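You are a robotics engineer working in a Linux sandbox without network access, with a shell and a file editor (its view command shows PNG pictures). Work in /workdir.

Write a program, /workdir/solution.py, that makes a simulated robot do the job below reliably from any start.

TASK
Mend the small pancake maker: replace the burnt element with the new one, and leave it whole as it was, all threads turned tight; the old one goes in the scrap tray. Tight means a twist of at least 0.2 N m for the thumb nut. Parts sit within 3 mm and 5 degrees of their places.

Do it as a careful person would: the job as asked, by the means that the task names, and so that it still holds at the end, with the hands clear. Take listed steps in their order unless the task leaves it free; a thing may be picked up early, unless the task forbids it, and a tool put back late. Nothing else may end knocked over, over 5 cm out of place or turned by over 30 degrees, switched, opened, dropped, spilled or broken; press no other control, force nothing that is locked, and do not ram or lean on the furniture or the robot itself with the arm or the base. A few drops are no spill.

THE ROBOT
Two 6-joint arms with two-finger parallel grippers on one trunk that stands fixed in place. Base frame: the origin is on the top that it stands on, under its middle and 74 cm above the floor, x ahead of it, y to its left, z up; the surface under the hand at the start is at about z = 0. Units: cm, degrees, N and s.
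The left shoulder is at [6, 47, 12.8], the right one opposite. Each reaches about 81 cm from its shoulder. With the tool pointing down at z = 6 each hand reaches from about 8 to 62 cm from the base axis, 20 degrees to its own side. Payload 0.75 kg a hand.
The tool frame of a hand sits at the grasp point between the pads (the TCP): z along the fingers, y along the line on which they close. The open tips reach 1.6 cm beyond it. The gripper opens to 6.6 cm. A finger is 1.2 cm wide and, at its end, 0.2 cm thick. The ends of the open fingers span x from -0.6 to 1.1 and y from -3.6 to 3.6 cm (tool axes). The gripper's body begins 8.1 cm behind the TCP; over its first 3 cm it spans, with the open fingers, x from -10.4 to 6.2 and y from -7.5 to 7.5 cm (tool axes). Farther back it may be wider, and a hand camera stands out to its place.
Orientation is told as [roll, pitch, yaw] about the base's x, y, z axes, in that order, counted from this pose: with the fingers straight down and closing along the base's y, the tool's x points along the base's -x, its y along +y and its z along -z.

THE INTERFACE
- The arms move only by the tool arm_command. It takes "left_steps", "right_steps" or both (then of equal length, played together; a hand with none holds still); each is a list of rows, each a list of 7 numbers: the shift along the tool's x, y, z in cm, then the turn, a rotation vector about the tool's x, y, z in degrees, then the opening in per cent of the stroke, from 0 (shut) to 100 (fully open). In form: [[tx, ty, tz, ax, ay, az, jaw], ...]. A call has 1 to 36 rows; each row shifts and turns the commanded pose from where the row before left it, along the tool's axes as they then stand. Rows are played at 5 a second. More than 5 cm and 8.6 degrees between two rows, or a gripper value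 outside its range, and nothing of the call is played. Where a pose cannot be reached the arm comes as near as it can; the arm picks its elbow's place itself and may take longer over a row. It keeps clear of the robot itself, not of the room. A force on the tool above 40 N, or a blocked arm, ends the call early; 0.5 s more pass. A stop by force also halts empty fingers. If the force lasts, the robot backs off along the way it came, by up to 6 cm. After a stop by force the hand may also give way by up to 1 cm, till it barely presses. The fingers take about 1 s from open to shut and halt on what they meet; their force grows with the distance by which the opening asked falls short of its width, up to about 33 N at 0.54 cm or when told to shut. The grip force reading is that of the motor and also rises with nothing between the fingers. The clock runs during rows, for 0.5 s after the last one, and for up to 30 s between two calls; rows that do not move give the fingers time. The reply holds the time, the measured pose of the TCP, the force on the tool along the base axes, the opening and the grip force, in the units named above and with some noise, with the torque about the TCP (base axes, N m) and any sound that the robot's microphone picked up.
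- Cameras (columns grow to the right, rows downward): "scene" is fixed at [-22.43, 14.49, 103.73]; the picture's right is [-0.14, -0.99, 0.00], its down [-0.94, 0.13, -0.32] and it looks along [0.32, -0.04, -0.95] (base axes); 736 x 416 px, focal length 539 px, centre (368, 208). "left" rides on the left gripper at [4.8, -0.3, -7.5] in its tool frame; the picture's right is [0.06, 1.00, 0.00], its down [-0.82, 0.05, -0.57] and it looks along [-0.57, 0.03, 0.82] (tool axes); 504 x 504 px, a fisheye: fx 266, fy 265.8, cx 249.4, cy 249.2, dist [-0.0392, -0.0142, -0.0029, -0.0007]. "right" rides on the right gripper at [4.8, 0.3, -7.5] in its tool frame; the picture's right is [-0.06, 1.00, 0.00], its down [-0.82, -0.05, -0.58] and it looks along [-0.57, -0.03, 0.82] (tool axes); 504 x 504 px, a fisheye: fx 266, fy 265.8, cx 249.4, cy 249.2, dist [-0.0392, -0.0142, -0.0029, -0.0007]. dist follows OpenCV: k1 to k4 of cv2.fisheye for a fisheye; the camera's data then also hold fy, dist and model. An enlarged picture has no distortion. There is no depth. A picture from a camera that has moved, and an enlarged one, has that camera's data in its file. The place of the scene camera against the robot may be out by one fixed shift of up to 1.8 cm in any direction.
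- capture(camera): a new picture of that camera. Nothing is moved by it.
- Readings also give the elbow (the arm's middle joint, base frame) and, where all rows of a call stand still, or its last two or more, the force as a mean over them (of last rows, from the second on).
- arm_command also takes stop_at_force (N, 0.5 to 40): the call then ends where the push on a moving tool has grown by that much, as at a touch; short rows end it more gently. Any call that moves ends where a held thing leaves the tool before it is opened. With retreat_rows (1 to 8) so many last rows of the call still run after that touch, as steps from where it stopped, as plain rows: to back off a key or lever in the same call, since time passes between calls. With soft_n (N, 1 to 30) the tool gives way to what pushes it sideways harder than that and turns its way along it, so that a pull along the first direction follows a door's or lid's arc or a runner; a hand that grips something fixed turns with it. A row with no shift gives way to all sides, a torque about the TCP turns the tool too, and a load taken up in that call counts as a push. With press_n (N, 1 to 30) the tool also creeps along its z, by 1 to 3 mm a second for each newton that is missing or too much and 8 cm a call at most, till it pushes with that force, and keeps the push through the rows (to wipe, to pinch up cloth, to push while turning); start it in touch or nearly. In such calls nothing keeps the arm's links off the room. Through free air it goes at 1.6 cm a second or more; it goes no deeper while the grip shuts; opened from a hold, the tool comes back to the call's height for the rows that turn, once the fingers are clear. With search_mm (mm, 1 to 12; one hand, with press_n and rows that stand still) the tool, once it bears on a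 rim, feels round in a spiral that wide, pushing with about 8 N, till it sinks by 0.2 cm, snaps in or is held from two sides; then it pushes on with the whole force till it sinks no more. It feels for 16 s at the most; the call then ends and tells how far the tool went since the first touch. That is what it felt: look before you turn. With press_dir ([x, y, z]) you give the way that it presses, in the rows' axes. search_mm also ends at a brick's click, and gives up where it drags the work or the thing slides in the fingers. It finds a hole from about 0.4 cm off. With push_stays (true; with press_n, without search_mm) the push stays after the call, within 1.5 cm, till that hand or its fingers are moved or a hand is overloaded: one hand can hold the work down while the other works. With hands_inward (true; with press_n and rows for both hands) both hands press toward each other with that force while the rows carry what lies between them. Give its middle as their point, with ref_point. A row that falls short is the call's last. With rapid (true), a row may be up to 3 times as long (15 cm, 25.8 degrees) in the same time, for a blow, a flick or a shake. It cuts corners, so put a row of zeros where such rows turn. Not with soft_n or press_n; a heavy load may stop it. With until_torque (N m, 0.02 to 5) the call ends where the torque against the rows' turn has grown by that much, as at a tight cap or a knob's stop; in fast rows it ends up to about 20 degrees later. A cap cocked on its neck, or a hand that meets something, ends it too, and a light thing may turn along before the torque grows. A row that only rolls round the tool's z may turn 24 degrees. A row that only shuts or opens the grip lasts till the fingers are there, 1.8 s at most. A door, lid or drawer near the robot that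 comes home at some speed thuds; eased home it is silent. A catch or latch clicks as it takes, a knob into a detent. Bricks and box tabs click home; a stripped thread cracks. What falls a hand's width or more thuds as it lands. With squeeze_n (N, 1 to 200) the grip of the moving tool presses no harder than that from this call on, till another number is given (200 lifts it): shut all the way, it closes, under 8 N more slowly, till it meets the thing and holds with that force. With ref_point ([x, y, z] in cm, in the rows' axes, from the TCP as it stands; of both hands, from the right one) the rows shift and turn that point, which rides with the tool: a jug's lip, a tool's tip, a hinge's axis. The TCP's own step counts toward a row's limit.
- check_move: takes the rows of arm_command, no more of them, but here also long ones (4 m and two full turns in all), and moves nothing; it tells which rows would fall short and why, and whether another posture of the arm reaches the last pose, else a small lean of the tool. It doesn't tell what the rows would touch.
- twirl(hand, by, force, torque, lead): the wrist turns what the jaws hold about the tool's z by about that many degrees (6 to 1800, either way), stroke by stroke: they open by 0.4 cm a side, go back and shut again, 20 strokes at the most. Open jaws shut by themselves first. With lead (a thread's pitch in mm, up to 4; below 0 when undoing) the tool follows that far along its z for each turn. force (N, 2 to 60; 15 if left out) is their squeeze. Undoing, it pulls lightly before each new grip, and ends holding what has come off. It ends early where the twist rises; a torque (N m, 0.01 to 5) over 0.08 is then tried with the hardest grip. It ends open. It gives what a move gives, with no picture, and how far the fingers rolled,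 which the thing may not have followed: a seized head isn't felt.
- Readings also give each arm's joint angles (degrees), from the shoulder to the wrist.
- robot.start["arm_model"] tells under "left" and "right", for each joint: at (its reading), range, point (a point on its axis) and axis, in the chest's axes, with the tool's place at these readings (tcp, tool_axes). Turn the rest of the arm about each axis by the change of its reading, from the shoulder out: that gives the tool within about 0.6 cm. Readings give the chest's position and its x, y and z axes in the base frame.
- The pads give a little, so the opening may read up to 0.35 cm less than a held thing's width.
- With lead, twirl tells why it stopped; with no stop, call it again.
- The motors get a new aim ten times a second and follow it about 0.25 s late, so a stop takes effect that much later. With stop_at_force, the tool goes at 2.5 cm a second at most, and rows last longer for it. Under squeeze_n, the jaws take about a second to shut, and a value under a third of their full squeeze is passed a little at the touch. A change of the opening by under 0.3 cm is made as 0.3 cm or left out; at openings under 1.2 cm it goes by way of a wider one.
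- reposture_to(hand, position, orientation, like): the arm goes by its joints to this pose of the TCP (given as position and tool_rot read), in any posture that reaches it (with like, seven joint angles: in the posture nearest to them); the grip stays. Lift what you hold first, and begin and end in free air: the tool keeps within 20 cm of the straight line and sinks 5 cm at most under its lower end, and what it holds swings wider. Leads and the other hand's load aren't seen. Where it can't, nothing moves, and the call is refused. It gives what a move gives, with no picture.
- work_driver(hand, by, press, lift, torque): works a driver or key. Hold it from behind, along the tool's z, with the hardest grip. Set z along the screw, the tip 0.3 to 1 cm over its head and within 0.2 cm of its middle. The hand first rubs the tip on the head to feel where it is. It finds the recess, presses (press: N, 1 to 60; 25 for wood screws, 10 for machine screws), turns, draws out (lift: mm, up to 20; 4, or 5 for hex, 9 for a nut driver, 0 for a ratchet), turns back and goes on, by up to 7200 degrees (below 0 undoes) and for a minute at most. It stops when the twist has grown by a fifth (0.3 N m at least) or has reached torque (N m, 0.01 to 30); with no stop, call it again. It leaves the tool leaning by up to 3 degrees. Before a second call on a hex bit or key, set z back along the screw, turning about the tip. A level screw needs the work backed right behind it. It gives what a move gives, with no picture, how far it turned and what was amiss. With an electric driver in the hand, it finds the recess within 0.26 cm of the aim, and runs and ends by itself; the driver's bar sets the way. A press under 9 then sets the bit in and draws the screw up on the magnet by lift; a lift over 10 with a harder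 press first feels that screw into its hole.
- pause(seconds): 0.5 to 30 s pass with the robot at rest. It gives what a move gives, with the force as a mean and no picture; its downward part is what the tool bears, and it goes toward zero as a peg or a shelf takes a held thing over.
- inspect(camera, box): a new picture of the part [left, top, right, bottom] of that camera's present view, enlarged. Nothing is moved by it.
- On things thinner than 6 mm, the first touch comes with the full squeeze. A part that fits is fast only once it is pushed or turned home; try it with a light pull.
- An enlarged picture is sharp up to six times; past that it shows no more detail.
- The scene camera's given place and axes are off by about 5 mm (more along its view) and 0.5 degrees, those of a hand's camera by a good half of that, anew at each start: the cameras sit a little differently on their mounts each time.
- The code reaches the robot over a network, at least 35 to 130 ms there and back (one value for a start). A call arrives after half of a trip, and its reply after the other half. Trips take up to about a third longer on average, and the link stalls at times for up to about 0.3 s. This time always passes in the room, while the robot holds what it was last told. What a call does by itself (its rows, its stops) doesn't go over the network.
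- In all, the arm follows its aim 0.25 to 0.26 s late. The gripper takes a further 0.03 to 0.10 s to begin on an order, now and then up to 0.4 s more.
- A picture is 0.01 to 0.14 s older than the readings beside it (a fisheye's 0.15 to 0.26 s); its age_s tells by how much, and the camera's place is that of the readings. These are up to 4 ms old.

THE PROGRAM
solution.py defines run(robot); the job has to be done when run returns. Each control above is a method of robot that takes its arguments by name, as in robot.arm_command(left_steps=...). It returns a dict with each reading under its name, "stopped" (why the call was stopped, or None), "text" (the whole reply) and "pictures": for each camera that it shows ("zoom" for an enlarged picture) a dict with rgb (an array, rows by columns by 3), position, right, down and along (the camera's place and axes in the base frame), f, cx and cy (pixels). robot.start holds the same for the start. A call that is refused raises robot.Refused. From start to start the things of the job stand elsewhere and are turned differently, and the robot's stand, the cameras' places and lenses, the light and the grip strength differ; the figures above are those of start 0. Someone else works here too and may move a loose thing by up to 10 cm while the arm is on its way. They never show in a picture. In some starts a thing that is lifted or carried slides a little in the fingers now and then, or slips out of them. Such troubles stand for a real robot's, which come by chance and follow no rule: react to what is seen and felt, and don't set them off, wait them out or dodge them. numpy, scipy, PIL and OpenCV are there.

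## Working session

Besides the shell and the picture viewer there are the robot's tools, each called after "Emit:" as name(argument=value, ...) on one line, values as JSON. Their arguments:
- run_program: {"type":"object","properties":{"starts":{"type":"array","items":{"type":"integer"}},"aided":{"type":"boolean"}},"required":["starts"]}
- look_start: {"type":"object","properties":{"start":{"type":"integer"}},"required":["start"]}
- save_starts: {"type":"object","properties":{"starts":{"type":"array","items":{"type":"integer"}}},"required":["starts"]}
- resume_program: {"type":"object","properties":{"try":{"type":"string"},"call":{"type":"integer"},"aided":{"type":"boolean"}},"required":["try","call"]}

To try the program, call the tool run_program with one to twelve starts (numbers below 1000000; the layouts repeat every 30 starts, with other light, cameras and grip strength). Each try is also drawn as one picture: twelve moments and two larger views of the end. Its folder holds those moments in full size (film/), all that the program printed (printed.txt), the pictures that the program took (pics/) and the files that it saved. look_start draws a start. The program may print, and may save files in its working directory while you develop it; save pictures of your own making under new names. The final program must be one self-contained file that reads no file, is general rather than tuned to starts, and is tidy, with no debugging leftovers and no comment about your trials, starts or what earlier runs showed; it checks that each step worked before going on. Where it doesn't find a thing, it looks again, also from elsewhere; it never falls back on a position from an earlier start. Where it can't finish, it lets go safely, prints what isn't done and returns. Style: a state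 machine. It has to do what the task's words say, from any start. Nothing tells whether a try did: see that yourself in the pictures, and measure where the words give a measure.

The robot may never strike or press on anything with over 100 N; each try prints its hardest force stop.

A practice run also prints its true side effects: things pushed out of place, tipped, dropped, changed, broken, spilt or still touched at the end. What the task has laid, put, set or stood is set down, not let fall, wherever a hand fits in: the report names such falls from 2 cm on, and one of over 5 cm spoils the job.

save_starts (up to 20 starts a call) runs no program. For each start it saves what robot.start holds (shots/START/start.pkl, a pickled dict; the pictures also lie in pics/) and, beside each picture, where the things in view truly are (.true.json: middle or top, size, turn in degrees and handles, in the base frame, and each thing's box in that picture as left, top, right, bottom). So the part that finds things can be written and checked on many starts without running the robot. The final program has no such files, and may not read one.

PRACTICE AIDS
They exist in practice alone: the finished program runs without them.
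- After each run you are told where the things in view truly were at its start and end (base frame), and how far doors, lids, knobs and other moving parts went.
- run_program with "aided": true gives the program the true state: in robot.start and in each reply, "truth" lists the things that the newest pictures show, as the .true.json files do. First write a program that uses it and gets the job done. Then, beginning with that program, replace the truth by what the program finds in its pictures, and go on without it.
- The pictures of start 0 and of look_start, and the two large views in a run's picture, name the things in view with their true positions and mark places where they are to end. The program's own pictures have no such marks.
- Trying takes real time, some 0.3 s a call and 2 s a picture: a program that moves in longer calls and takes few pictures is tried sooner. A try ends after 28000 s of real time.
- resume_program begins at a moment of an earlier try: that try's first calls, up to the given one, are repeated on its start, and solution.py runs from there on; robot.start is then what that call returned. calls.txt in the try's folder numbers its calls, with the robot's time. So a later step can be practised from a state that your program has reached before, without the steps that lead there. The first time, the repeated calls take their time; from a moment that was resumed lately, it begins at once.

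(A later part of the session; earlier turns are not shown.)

View /workdir/pics/m.png

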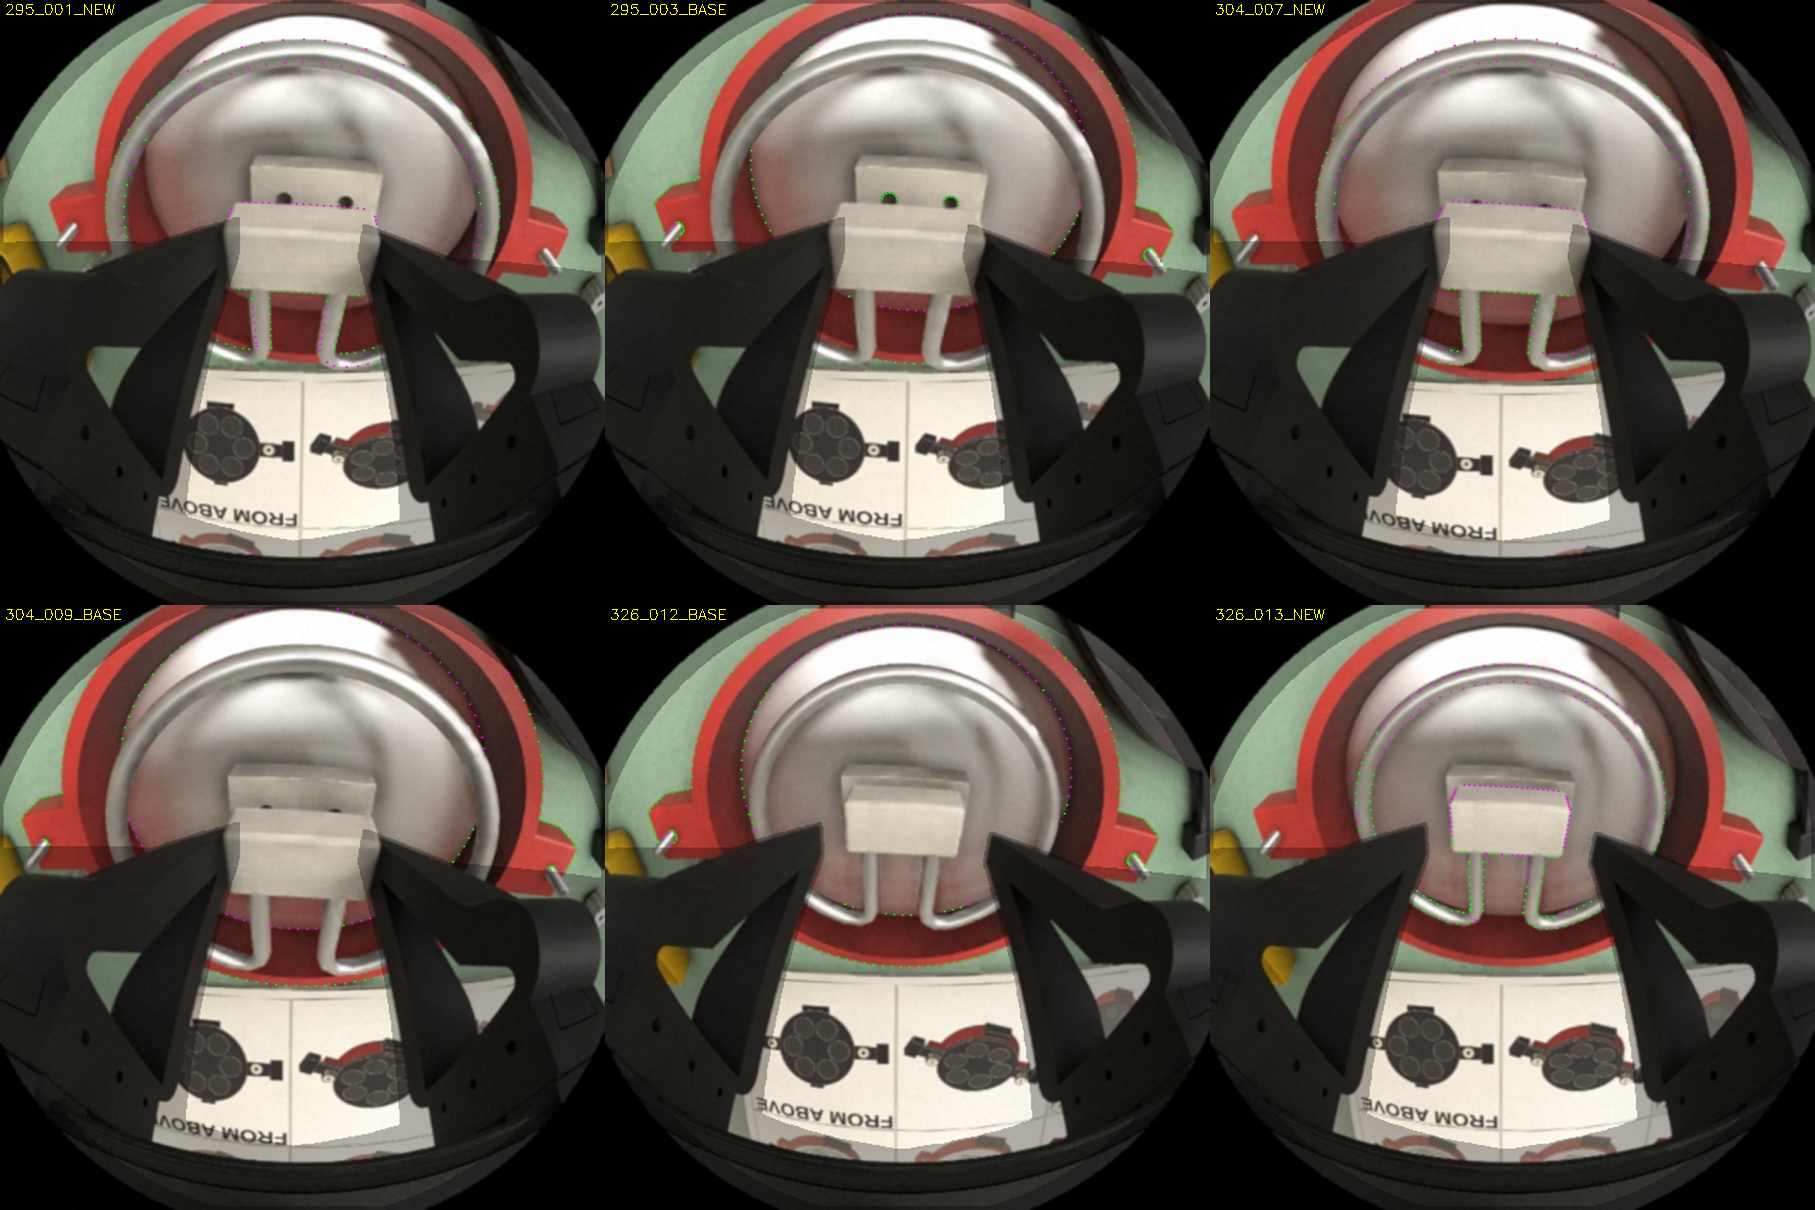

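```bash
cd /workdir; wc -l src/*.py dev/*.py build.py; cat build.py; cat dev/tail.py
```

```text
   83 src/p0_head.py
  372 src/p1_view.py
   52 src/p2_parts.py
  273 src/p3_arm.py
   61 src/p4_room.py
  120 src/p5_hands.py
  362 src/p6_job.py
   19 dev/a1.py
   40 dev/bundle.py
    7 dev/ex.py
   26 dev/kin.py
   29 dev/lay.py
   46 dev/lib0.py
   72 dev/lib1.py
    9 dev/logs.py
  106 dev/tail.py
   16 dev/top.py
   20 dev/vis.py
    8 build.py
 1721 total
import sys,glob
src=''.join(open(f).read() for f in sorted(glob.glob('/workdir/src/p*.py')))
if len(sys.argv)>1:
    src+='\n\nDEV='+repr(dict(a.split('=') for a in sys.argv[1:] if '=' in a))+'\n'+open('/workdir/dev/tail.py').read()
    for a in sys.argv[1:]:
        if a.endswith('.py'): src+='\n'+open(a).read()
compile(src,'solution.py','exec')
open('/workdir/solution.py','w').write(src); print('built',src.count('\n'),'lines')
# ---- dev tail
import pickle,time,glob,os,sys,traceback,io
np.set_printoptions(precision=2,suppress=True,linewidth=200)
def P6(p): return np.r_[p[:3,3],turn_of(p[:3,:3])]
def T6(p): return np.r_[p[:3,3],turn_of(p[:3,:3]@DOWN)]
class Tap:
    def __init__(s,robot,n=0): s.r=robot; s.start=robot.start; s.n=n; s.truth={}; s.t=robot.start.get('t',0); s.last=robot.start; s.note(robot.start)
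    def note(s,r):
        k={}
        for t in r.get('truth') or []:
            if 'centre' in t: k.setdefault(t['name'],[]).append(t)
        s.truth.update(k)
    def __getattr__(s,name):
        f=getattr(s.r,name)
        def g(**k):
            try: r=f(**k)
            except s.r.Refused as e: print('REFUSED',name,e); raise
            s.n+=1; s.note(r); s.t=r.get('t',s.t)
            if 'left_position' in r:
                s.last=r
                extra=[l for l in r['text'].split('\n') if any(w in l for w in('heard','reach','short','clear of'))]
                if DEV.get('v') or r.get('stopped') or extra:
                    hs=[h for h in HANDS if k.get(h+'_steps') or k.get('hand')==h] or HANDS
                    print(f'   [{s.n} {s.t:.1f}]',name,max(len(k.get(h+'_steps',[])) for h in HANDS),{a:b for a,b in k.items() if 'steps' not in a},*[f"{h[0]}:{r[h+'_position']} F{r[h+'_ft_force']} M{r[h+'_moment']} o{r[h+'_opening']}" for h in hs],(r.get('stopped') or '')[:60],extra or '')
                if name in('twirl',) or 'search_mm' in k or 'until_torque' in k and DEV.get('v'): print('      ',[l for l in r['text'].split('\n') if not l.startswith(('left_','right_','chest','t:'))])
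            return r
        return g if callable(f) and name!='Refused' else f
def _named(): return {k:v for k,v in globals().items() if isinstance(v,Part)}
class Pk(pickle.Pickler):
    def persistent_id(s,o):
        if isinstance(o,Tap): return 'robot'
        if isinstance(o,Part): return next((k for k,v in _named().items() if v is o),None)
        if isinstance(o,type) and globals().get(o.__name__) is o and o.__module__==Part.__module__: return 'class '+o.__name__
class Up(pickle.Unpickler):
    def persistent_load(s,i): return s.tap if i=='robot' else globals()[i.split()[-1]]
def dump(o,f):
    with open(f,'wb') as fh: Pk(fh).dump(o)
def load(f,tap=None):
    u=Up(open(f,'rb')); u.tap=tap; return u.load()
TAP=None; FITS=[]
def tr(*names,fresh=True):
    if fresh: TAP.capture(camera='scene')
    for n,ts in TAP.truth.items():
        if any(a in n for a in names):
            for t in ts: print('      TRUE',n,t['centre'],'yaw',t['yaw'],'tilt',t['tilt'],{k:v for k,v in t.items() if k not in('name','centre','yaw','tilt','size','box','foot_top_z')} or '')
def draw(view,items,k=2):
    im=cv2.resize(np.clip(view.rgb-6,0,255).astype(np.uint8)[...,::-1]*(0.7+0.3*(view.valid[...,None]>0)).astype(np.float32),None,fx=k,fy=k,interpolation=cv2.INTER_CUBIC).clip(0,255).astype(np.uint8)
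    im=np.ascontiguousarray(im)
    for model,pose,o in items:
        P,O,L=model.outline(apply(inverse(pose),view.pose[:3,3]),[(a.solids,inverse(pose)@b) for a,b in o])
        if not len(P): continue
        px=view.project(apply(pose,P)); n=unit(view.project(apply(pose,P+.02*O))-px); f,c,u=find_edges(view,px,n,L,2.5)
        for p,ff,cc,uu in zip(px,f,c,u):
            if uu: cv2.circle(im,tuple(int(v) for v in ((p+.5)*k-.5)*16),20,(0,255,0) if cc>.2 and abs(ff)<1.5 else (255,0,255),-1,cv2.LINE_AA,4)
    return im
_fit,_search,_depth=fit,search,[0]
def _report(kind,views,part,f,others=()):
    name=next((k for k,v in _named().items() if v is part),type(part).__name__)
    if f is None: print(f'   ({TAP.n}) {kind} {name}: none'); return
    print(f'   ({TAP.n}) {kind} {name}: {P6(f.pose)} mid {apply(f.pose,part.middle)} share {f.share:.2f} n {f.count}'+('' if f.good else ' BAD'))
    if DEV.get('draw','1')=='1':
        os.makedirs('fits',exist_ok=True); FITS.append(0)
        cv2.imwrite(f'fits/{TAP.n:03d}_{len(FITS):03d}_{name}.jpg',draw(views[-1],[(part,f.pose,others)]),[1,85])
def fit(views,part,guess,reaches=NEAR,slack=None,others=()):
    f=_fit(views,part,guess,reaches,slack,others)
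    if not _depth[0] and TAP: _report('fit',views,part,f,others)
    return f
def search(view,part,*a,**k):
    _depth[0]+=1
    try: f=_search(view,part,*a,**k)
    finally: _depth[0]-=1
    if TAP: _report('search',[view],part,f)
    return f
def show(job,*hs):
    for h in hs or HANDS: a=job.arms[h]; print('     ',TAP.n,h,T6(a.pose),'F',a.force,'M',a.moment,'o',a.opening)
def mapimg(job,f='map.png'):
    ims=[]
    for d in(job.room.table,job.room.air):
        im=np.where(d[...,None]>0,np.uint8([90,160,90]),np.uint8([40,40,40])).astype(np.uint8); im=cv2.resize(im,None,fx=3,fy=3,interpolation=0)
        for (x,y,r) in job.taken(): cv2.circle(im,(int((y+60)*6),int((x+25)*6)),int(r*6),(0,255,255),1)
        ims.append(im[::-1,::-1])
    cv2.imwrite(f,np.hstack(ims))
_step=Job.step
class Halt(BaseException): pass
def step(job,state):
    print(f'== {state} at call {TAP.n} t {TAP.t:.0f}'); dump((job,state),f'ck_{TAP.n:03d}_{state}.pkl')
    if DEV.get('stop')==state: raise Halt
    if 'dev_'+state in globals(): return globals()['dev_'+state](job)
    nxt=_step(job,state)
    if state=='plan_places': mapimg(job)
    if TAP.truth and DEV.get('tr'): tr('maker','plate','nut','element')
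    return nxt
Job.step=step
def run(robot):
    global TAP
    if 'ck' in DEV:
        f=glob.glob('/workdir/runs/%03d_*/ck_*%s*.pkl'%(int(DEV['ck'].split(':')[0]),DEV['ck'].split(':')[1]))[0]
        TAP=Tap(robot,int(os.path.basename(f)[3:6])); job,state=load(f,TAP); print('resumed',f)
        if 'left_position' in robot.start:
            for a in job.arms.values(): a.update(robot.start); a.upper_arm=length(a.points[2]-a.shoulder)
    else: TAP=Tap(robot); job,state=Job(TAP),'survey'
    t0=time.time()
    try: job.run(DEV.get('state',state))
    except Halt: pass
    except Exception: traceback.print_exc(file=sys.stdout)
    print('END call',TAP.n,'t',TAP.t,'real',round(time.time()-t0))
```

```bash
cd /workdir; cat src/p0_head.py src/p1*.py
```

```text
"""Mend the small pancake maker: swap the burnt element for the new one.

Lengths are in cm, angles in degrees, poses are 4 x 4 matrices in the base frame.
"""
import math

import cv2
import numpy as np
from scipy.optimize import least_squares
from scipy.spatial.transform import Rotation

HANDS = ("left", "right")
UP = np.array([0.0, 0.0, 1.0])


# ---------------------------------------------------------------- geometry

def frame(position=(0, 0, 0), axes=None):
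    pose = np.eye(4)
    pose[:3, 3] = position
    if axes is not None:
        pose[:3, :3] = axes
    return pose


def turn(vector):
    """The rotation matrix of a rotation vector in degrees."""
    return cv2.Rodrigues(np.radians(np.asarray(vector, float)))[0]


def turn_of(axes):
    """The rotation vector, in degrees, of a rotation matrix."""
    return Rotation.from_matrix(axes).as_rotvec(degrees=True)


def flat(x, y, z=0.0, yaw=0.0):
    return frame((x, y, z), turn((0, 0, yaw)))


def inverse(pose):
    return frame(-pose[:3, :3].T @ pose[:3, 3], pose[:3, :3].T)


def apply(pose, points):
    return np.asarray(points, float) @ pose[:3, :3].T + pose[:3, 3]


def shifted(pose, shift):
    return frame(pose[:3, 3] + shift, pose[:3, :3])


def unit(vectors):
    return vectors / (np.linalg.norm(vectors, axis=-1, keepdims=True) + 1e-12)


def length(vector):
    return float(np.linalg.norm(vector))


def heading(vector):
    return math.degrees(math.atan2(vector[1], vector[0]))


def yaw_of(pose):
    return heading(pose[:3, 0])


def tilt_of(pose):
    return math.degrees(math.acos(np.clip(pose[2, 2], -1, 1)))


def wrap(angle, period=360.0):
    return (angle + period / 2) % period - period / 2


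def swing(start, end):
    """The smallest rotation that takes one direction to another."""
    axis = np.cross(start, end)
    return turn(unit(axis) * math.degrees(math.atan2(length(axis), np.dot(start, end))))


def ramp(values, low, high):
    return np.clip((values - low) / (high - low), 0, 1)


# ---------------------------------------------------------------- pictures

# One finger's outline as its camera sees it, in the tool's axes with the jaws shut: back edge, tip, inner edge.
FINGER = np.array([[1.54, 1.33, -1.5], [0.92, -0.06, 1.6], [-0.09, -0.06, 1.6], [-1.36, 0.23, -2.5]])
FINGER_SHADOW = np.array([[2.0, 12, -1.5], [-9, 12, -6], [-9, -4, -6], [-3.2, -4, -6.5], [-2.6, 0.4, -6]])

GRID_STEP = 0.5
GRID = np.stack(np.meshgrid(np.arange(-25, 65, GRID_STEP), np.arange(-60, 70, GRID_STEP), indexing="ij"), axis=-1)


def camera_pose(shot):
    left, _, right = np.linalg.svd(np.column_stack([shot["right"], shot["down"], shot["along"]]))
    return frame(shot["position"], left @ right)


class View:
    """One hand camera picture, with its lens, its place and maps of what each pixel looks like."""

    def __init__(self, shot, pose, table_colour=None):
        self.pose = pose
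        self.focal = np.array([shot["f"], shot.get("fy", shot["f"])])
        self.centre = np.array([shot["cx"], shot["cy"]])
        self.lens = shot["dist"] if shot.get("model") == "fisheye" else None
        self.rgb = cv2.GaussianBlur(shot["rgb"].astype(np.float32), (0, 0), 0.7) + 6
        self.valid = np.ones(self.rgb.shape[:2], np.uint8)
        if self.lens is not None:
            rows, cols = np.indices(self.valid.shape)
            self.valid[np.hypot(cols - self.centre[0], rows - self.centre[1]) > 0.98 * shot["f"]] = 0
        self.valid[:3] = self.valid[-3:] = self.valid[:, :3] = self.valid[:, -3:] = 0
        self.table_colour = self.commonest_green() if table_colour is None else table_colour
        self.maps = self.classify()

    def commonest_green(self):
        """The table's colour, which serves as the white balance."""
        rgb = self.rgb[self.valid > 0][::5]
        rgb = rgb[(rgb[:, 1] > 70) & (rgb.max(axis=1) < 245)]
        chroma = np.log(rgb[:, [0, 2]] / rgb[:, [1]])
        green = (chroma.sum(axis=1) < -0.2) & (chroma[:, 0] < 0.12) & (chroma[:, 1] > -0.5)
        near = np.abs(chroma - np.median(chroma[green], axis=0)).max(axis=1) < 0.06
        return np.median(rgb[near], axis=0)

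    def classify(self):
        ratio = self.rgb / self.table_colour.astype(np.float32)
        warm, blue = np.log(ratio[..., 0] / ratio[..., 1]), np.log(ratio[..., 2] / ratio[..., 1])
        light = ratio.mean(axis=2)
        table = ramp(np.abs(warm), 0.14, 0.05) * ramp(light, 0.3, 0.45)
        sure = (table > 0.9) & (self.valid > 0)
        if sure.sum() > 3000:
            light /= np.median(light[sure])
        grey = ramp(warm, 0.04, 0.15) * ramp(warm, 0.38, 0.27) * ramp(blue, -0.12, -0.02)
        red = ramp(warm, 0.28, 0.6) * ramp(blue, -0.2, -0.08)
        dark = np.maximum(grey * ramp(light, 1.1, 0.7), ramp(light, 0.45, 0.3) * (1 - red))
        return {"table": table, "grey": grey, "red": red, "dark": dark * (1 - 0.4 * ramp(light, 0.35, 0.7)),
                "brown": ramp(warm, 0.19, 0.27) * ramp(warm, 0.5, 0.4) * ramp(blue, -0.22, -0.14) * ramp(light, 1.1, 0.8),
                "yellow": ramp(blue, -0.45, -0.7) * ramp(warm, 0.15, 0.3),
                "card": ramp(blue, -0.14, -0.22) * ramp(warm, 0.3, 0.42) * ramp(light, 0.3, 0.45),
                "pale": np.maximum(grey * ramp(light, 0.5, 0.95), ramp(light, 1.35, 1.6) * ramp(blue, -0.2, -0.1))}

    def blank_gripper(self, tool, opening):
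        hidden = np.zeros_like(self.valid)
        corners = np.r_[FINGER[::-1], FINGER_SHADOW, FINGER[-1:]] + [0, opening / 2, 0]
        for side in (1, -1):
            border = apply(tool, along_path(corners * [1, side, 1], 0.15)[0])
            cv2.fillPoly(hidden, [self.project(border).round().astype(np.int32)], 1)
        self.valid[cv2.dilate(hidden, np.ones((5, 5), np.uint8)) > 0] = 0

    def project(self, points):
        points = apply(inverse(self.pose), points)
        if self.lens is None:
            return points[..., :2] / np.maximum(points[..., 2:], 1e-3) * self.focal + self.centre
        radius = np.hypot(points[..., 0], points[..., 1]) + 1e-9
        angle = np.minimum(np.arctan2(radius, points[..., 2]), 1.5)
        bent = angle * (1 + sum(k * angle ** (2 * i + 2) for i, k in enumerate(self.lens)))
        return points[..., :2] * (bent / radius)[..., None] * self.focal + self.centre

    @staticmethod
    def read(image, pixels):
        """The picture's or a map's values at an array of pixels; zero outside."""
        grid = np.ascontiguousarray(pixels.reshape(-1, pixels.shape[-2], 2), np.float32)
        values = cv2.remap(image, grid, None, cv2.INTER_LINEAR)
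        return values.reshape(pixels.shape[:-1] + image.shape[2:])

    def from_above(self, look, height):
        """A map laid on the table's grid at some height, and which cells are in good view."""
        points = np.dstack([GRID, np.full(GRID.shape[:2], height)])
        pixels = self.project(points)
        steep = unit(self.pose[:3, 3] - points)[..., 2] > 0.4
        return self.read(self.maps[look], pixels), (self.read(self.valid, pixels) > 0) & steep


# ---------------------------------------------------------------- solids, of which the models are made

def along_path(corners, step):
    """Evenly spread points on a path of straight pieces, and the path's direction at each."""
    corners = np.asarray(corners, float)
    ends = np.r_[0, np.cumsum(np.linalg.norm(np.diff(corners, axis=0), axis=1))]
    count = max(1, round(ends[-1] / step))
    places = (np.arange(count) + 0.5) * ends[-1] / count
    points = np.column_stack([np.interp(places, ends, corners[:, i]) for i in range(3)])
    return points, unit(np.diff(corners, axis=0))[np.searchsorted(ends, places) - 1]


def arc(x, y, z, radius, start=0.0, end=360.0):
    angles = np.radians(np.linspace(start, end, 73))
    return np.column_stack([x + radius * np.cos(angles), y + radius * np.sin(angles), np.full(73, z)])


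def slab(eye, rays, low, high):
    """Where rays enter and leave the space between two values, axis by axis."""
    rays = np.where(np.abs(rays) < 1e-9, 1e-9, rays)
    first, second = (low - eye) / rays, (high - eye) / rays
    return np.minimum(first, second), np.maximum(first, second)


class Box:
    def __init__(self, look, x, y, size, heights, fillet=0.0, step=0.35):
        self.look, self.fillet = look, fillet
        self.low = np.array([x - size[0] / 2, y - size[1] / 2, heights[0]]) + fillet
        self.high = np.array([x + size[0] / 2, y + size[1] / 2, heights[1]]) - fillet
        ends = np.array([self.low, self.high])
        corners = [(i, j, k) for i in (0, 1) for j in (0, 1) for k in (0, 1)]
        self.lines = [along_path([ends[a, (0, 1, 2)], ends[b, (0, 1, 2)]], step) for a in corners for b in corners
                      if a < b and np.abs(np.subtract(a, b)).sum() == 1]

    def edges(self, eye):
        return self.lines

    def hit(self, eye, rays, core):
        inset = 0.01 if core else -self.fillet
        enter, leave = slab(eye, rays, self.low + inset, self.high - inset)
        enter, leave = enter.max(axis=1), leave.min(axis=1)
        return np.where((enter < leave) & (enter > 0), enter, np.inf)


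class Drum:
    """An upright cylinder, hollow if it has a bore."""

    def __init__(self, look, x, y, radius, heights, bore=0.0, step=0.5):
        self.look, self.fillet, self.step = look, 0.0, step
        self.middle, self.radius, self.heights, self.bore = np.array([x, y]), radius, heights, bore
        self.lines = [along_path(arc(x, y, z, r), min(step, r / 2)) for z in heights for r in (radius, bore) if r]

    def edges(self, eye):
        toward = eye[:2] - self.middle
        spread = math.acos(min(1.0, self.radius / (length(toward) + 1e-9)))
        angles = math.atan2(toward[1], toward[0]) + np.array([-spread, spread])
        feet = self.middle + self.radius * np.column_stack([np.cos(angles), np.sin(angles)])
        return self.lines + [along_path([[*foot, z] for z in self.heights], self.step) for foot in feet]

    def within(self, eye, rays, radius):
        offset = eye[:2] - self.middle
        square = (rays[:, :2] ** 2).sum(axis=1) + 1e-12
        middle = -(rays[:, :2] @ offset) / square
        reach = middle ** 2 - (offset @ offset - radius ** 2) / square
        half = np.sign(reach) * np.sqrt(np.abs(reach))
        return middle - half, middle + half

    def hit(self, eye, rays, core):
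        top, bottom = slab(eye[2], rays[:, 2], self.heights[0] + 0.01, self.heights[1] - 0.01)
        enter, leave = self.within(eye, rays, self.radius - 0.015)
        enter, leave = np.maximum(enter, top), np.minimum(leave, bottom)
        if self.bore:
            near, far = self.within(eye, rays, self.bore + 0.015)
            enter = np.where((near < enter) & (enter < far), far, enter)
        return np.where((enter < leave) & (enter > 0), enter, np.inf)


class Strap(Box):
    """A flat box with upright holes through it."""

    def __init__(self, look, size, heights, holes, radius):
        super().__init__(look, 0, 0, size, heights, step=0.25)
        self.holes = [Drum(look, x, y, radius, heights, step=0.12) for x, y in holes]
        self.lines += [line for hole in self.holes for line in hole.lines]

    def hit(self, eye, rays, core):
        depth = super().hit(eye, rays, core)
        top, bottom = slab(eye[2], rays[:, 2], self.low[2] + 0.01, self.high[2] - 0.01)
        for hole in self.holes:
            near, far = hole.within(eye, rays, hole.radius + 0.015)
            depth = np.where((near < top) & (top < far), np.where(far < bottom, far, np.inf), depth)
        return depth


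class Tube:
    def __init__(self, look, path, radius, step=0.4):
        self.look, self.fillet = look, radius
        self.lines = [along_path(path, step)]

    def edges(self, eye):
        return self.lines

    def hit(self, eye, rays, core):
        offsets = self.lines[0][0] - eye
        depth = rays @ offsets.T
        inside = (offsets ** 2).sum(axis=1) - depth ** 2 < (1.2 * self.fillet) ** 2
        return np.where(inside, depth + 2 * self.fillet * core, np.inf).min(axis=1)


def first_hit(bodies, eye, rays, core=False):
    """How far each ray gets, and the look of what it meets; bodies are pairs of solids and a pose."""
    depths, looks = [np.full(len(rays), 1e6)], [""]
    for solids, pose in bodies:
        local_eye, local_rays = apply(inverse(pose), eye), rays @ pose[:3, :3]
        depths += [solid.hit(local_eye, local_rays, core) for solid in solids]
        looks += [solid.look for solid in solids]
    return np.min(depths, axis=0), np.array(looks)[np.argmin(depths, axis=0)]


class Part:
    """A rigid thing made of solids; those without a look only hide what is behind them.

    blob (look, radius, point) is the patch by which it is spotted, rests are the ways it may lie.
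    """

    def __init__(self, name, solids, middle, blob=None, rests=(np.eye(4),), slack=(2, 2, 0.4, 1, 1, 6), least=40):
        self.name, self.solids, self.middle = name, solids, np.array(middle, float)
        self.blob, self.rests, self.slack, self.least = blob, rests, slack, least

    def outline(self, eye, others=()):
        """The edges seen from a point: places, outward directions and looks, all in the part's own axes."""
        pieces = [(*line, solid) for solid in self.solids if solid.look for line in solid.edges(eye)]
        points, tangents = (np.vstack([piece[i] for piece in pieces] * 2) for i in (0, 1))
        looks = np.array([piece[2].look for piece in pieces for _ in piece[0]] * 2)
        fillets = np.array([piece[2].fillet for piece in pieces for _ in piece[0]] * 2)[:, None]
        tangents[len(points) // 2:] *= -1
        outward = unit(np.cross(tangents, points - eye))
        distance = np.linalg.norm(points - eye, axis=1)
        bodies = [(self.solids, np.eye(4)), *others]
        margin = 0.008 * distance[:, None]
        seen = first_hit(bodies, eye, unit(points - eye), core=True)[0] > distance - 0.05
        seen &= first_hit(bodies, eye, unit(points - 0.5 * margin * outward - eye))[1] == looks
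        depth, beyond = first_hit(bodies, eye, unit(points + (1.42 * fillets + margin) * outward - eye))
        seen &= (beyond != looks) & (depth > distance - 1.0)
        return (points + fillets * outward)[seen], outward[seen], looks[seen]


class OpenFingers:
    """The outline of both open fingers, in the tool's axes."""
    middle, slack, least = np.array([4.8, 0, -7.5]), (0.3,) * 6, 30

    def __init__(self, opening):
        self.paths = [along_path((FINGER + [0, opening / 2, 0]) * [1, side, 1], 0.2) for side in (1, -1)]

    def outline(self, eye, others=()):
        points = np.vstack([path for path, _ in self.paths])
        tangents = np.vstack([self.paths[0][1], -self.paths[1][1]])
        return points, unit(np.cross(points - eye, tangents)), np.array(["dark"] * len(points))


# ---------------------------------------------------------------- finding parts in pictures

WIDE, NEAR, CLOSE = (24, 16, 11, 7, 4, 2.5), (12, 8, 5, 3, 2.5), (6, 4, 2.5)


def find_edges(view, pixels, normals, looks, reach):
    """For each point the offset along its normal at which its look ends, and how clearly it does."""
    offsets = np.arange(-reach - 2, reach + 2.1, 0.5)
    lines = pixels[:, None] + offsets[:, None] * normals[:, None]
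    share = np.zeros(lines.shape[:2], np.float32)
    for look in set(looks):
        share[looks == look] = view.read(view.maps[look], lines[looks == look])
    colours = view.read(view.rgb, lines)
    usable = view.read(view.valid, lines) > 0
    slope = np.linalg.norm(colours[:, 5:-3] - colours[:, 3:-5], axis=2)
    drop = np.maximum(share[:, :-8] - share[:, 8:], 0) * usable[:, :-8] * usable[:, 8:]
    score = drop * np.sqrt(slope) * (1 - 0.5 * (offsets[4:-4] / reach) ** 2)
    best = np.clip(score.argmax(axis=1), 2, score.shape[1] - 3)
    rows = np.arange(len(best))[:, None]
    window = best[:, None] + np.arange(-2, 3)
    weights = slope[rows, window] ** 3 + 1e-6
    found = (offsets[4:-4][window] * weights).sum(axis=1) / weights.sum(axis=1)
    return found, drop[rows[:, 0], best], usable[:, len(offsets) // 2]


class Fit:
    """A fitted pose, with the share and the number of outline points matched and the pose's uncertainty."""

    def __init__(self, part, pose, share=0.0, count=0, information=None):
        self.pose, self.share, self.count, self.information = pose, share, count, information
        self.good = share > 0.55 and count >= part.least
        self.merit = share * share * count


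def fit(views, part, guess, reaches=NEAR, slack=None, others=()):
    """Moves a part from a guessed pose until its outline lies on the edges in the pictures.

    slack holds how far the guess may be off: three shifts and three turns in the part's own axes.
    """
    slack, change = np.asarray(part.slack if slack is None else slack, float), np.zeros(6)
    pivot = frame(part.middle)

    def posed(values):
        return guess @ pivot @ frame(values[:3], turn(values[3:])) @ inverse(pivot)

    def misses(values):
        at = posed(values)
        return np.concatenate([((v.project(apply(at, p)) - q) * n).sum(axis=1) for v, p, q, n, _ in matches])

    for reach in reaches:
        matches, in_view, pose = [], 0, posed(change)
        nearby = [(other.solids, inverse(pose) @ place) for other, place in others]
        for view in views:
            points, outward, looks = part.outline(apply(inverse(pose), view.pose[:3, 3]), nearby)
            if len(points):
                pixels = view.project(apply(pose, points))
                normals = unit(view.project(apply(pose, points + 0.02 * outward)) - pixels)
                found, clarity, usable = find_edges(view, pixels, normals, looks, reach)
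                clear = clarity > 0.2
                in_view += usable.sum()
                matches.append((view, points[clear], (pixels + found[:, None] * normals)[clear], normals[clear],
                                ramp(clarity[clear], 0, 0.6)))
        if sum(len(match[1]) for match in matches) < 8:
            return Fit(part, pose)
        clarity = np.concatenate([match[4] for match in matches])
        miss = misses(change)
        slopes = np.column_stack([(misses(change + 0.01 * axis) - miss) / 0.01 for axis in np.eye(6)])
        step = np.zeros(6)
        for scale in np.geomspace(reach, max(0.8, reach / 5), 6):
            weights = clarity / (1 + ((miss + slopes @ step) / scale) ** 2) ** 2 / max(1.5, reach / 2) ** 2
            information = slopes.T @ (weights[:, None] * slopes) + np.diag(slack ** -2)
            step = -np.linalg.solve(information, slopes.T @ (weights * miss) + change / slack ** 2)
        change = change + step
    count = int((np.abs(miss + slopes @ step) < 1.5).sum())
    return Fit(part, posed(change), count / in_view, count, information)


def blobs(view, look, radius, height, region, most=4):
    """The middles of the patches of a look and a size that stand out from their surroundings."""
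    values, seen = view.from_above(look, height)
    span = int(1.6 * radius / GRID_STEP) + 4
    distance = np.hypot(*np.mgrid[-span:span + 1, -span:span + 1]) * GRID_STEP
    means = []
    for mask in (distance <= radius, (distance > 1.2 * radius + 0.8) & (distance <= 1.5 * radius + 1.8)):
        kernel = (mask / mask.sum()).astype(np.float32)
        cover = cv2.filter2D(seen.astype(np.float32), -1, kernel)
        means.append(cv2.filter2D(values * seen, -1, kernel) / np.maximum(cover, 0.6))
    contrast, middles = (means[0] - means[1]) * region, []
    while len(middles) < most and contrast.max() > 0.2:
        middles.append(GRID[np.unravel_index(contrast.argmax(), contrast.shape)])
        contrast[np.linalg.norm(GRID - middles[-1], axis=2) < radius + 2] = 0
    return middles


def around(pose, radius):
    """The cells of the table's grid near a pose."""
    return np.linalg.norm(GRID - pose[:2, 3], axis=2) < radius


def search(view, part, region=True, slack=None):
    """Looks for a part anywhere in a region of the table; gives the best fit, or None."""
    look, radius, height = part.blob
    points, outward, looks = part.outline(part.middle + 40 * UP)
    probes = np.stack([points - 0.3 * outward, points + 0.8 * outward])[:, ::2]
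    maps = {name: cv2.GaussianBlur(view.maps[name] * view.valid, (0, 0), 2.0) for name in set(looks)}
    nudges = [(0, 0), (0.5, 0), (-0.5, 0), (0, 0.5), (0, -0.5)]
    fits = []
    for middle in blobs(view, look, radius, height, region):
        poses = np.array([flat(*(middle + nudge), 0, yaw) @ rest
                          for rest in part.rests for yaw in range(0, 360, 12) for nudge in nudges])
        pixels = view.project(np.einsum("nij,spj->nspi", poses[:, :3, :3], probes) + poses[:, None, None, :3, 3])
        score = np.zeros(len(poses))
        for name, image in maps.items():
            values = view.read(image, pixels[:, :, looks[::2] == name])
            score += (values[:, 0] - values[:, 1]).sum(axis=1)
        for _ in range(3):
            best = poses[score.argmax()]
            fits.append(fit([view], part, best, WIDE[1:], slack))
            score[np.einsum("nij,ij->n", poses[:, :3, :3], best[:3, :3]) > 2.8] = -np.inf
    return max((found for found in fits if found.good), key=lambda found: found.merit, default=None)
```

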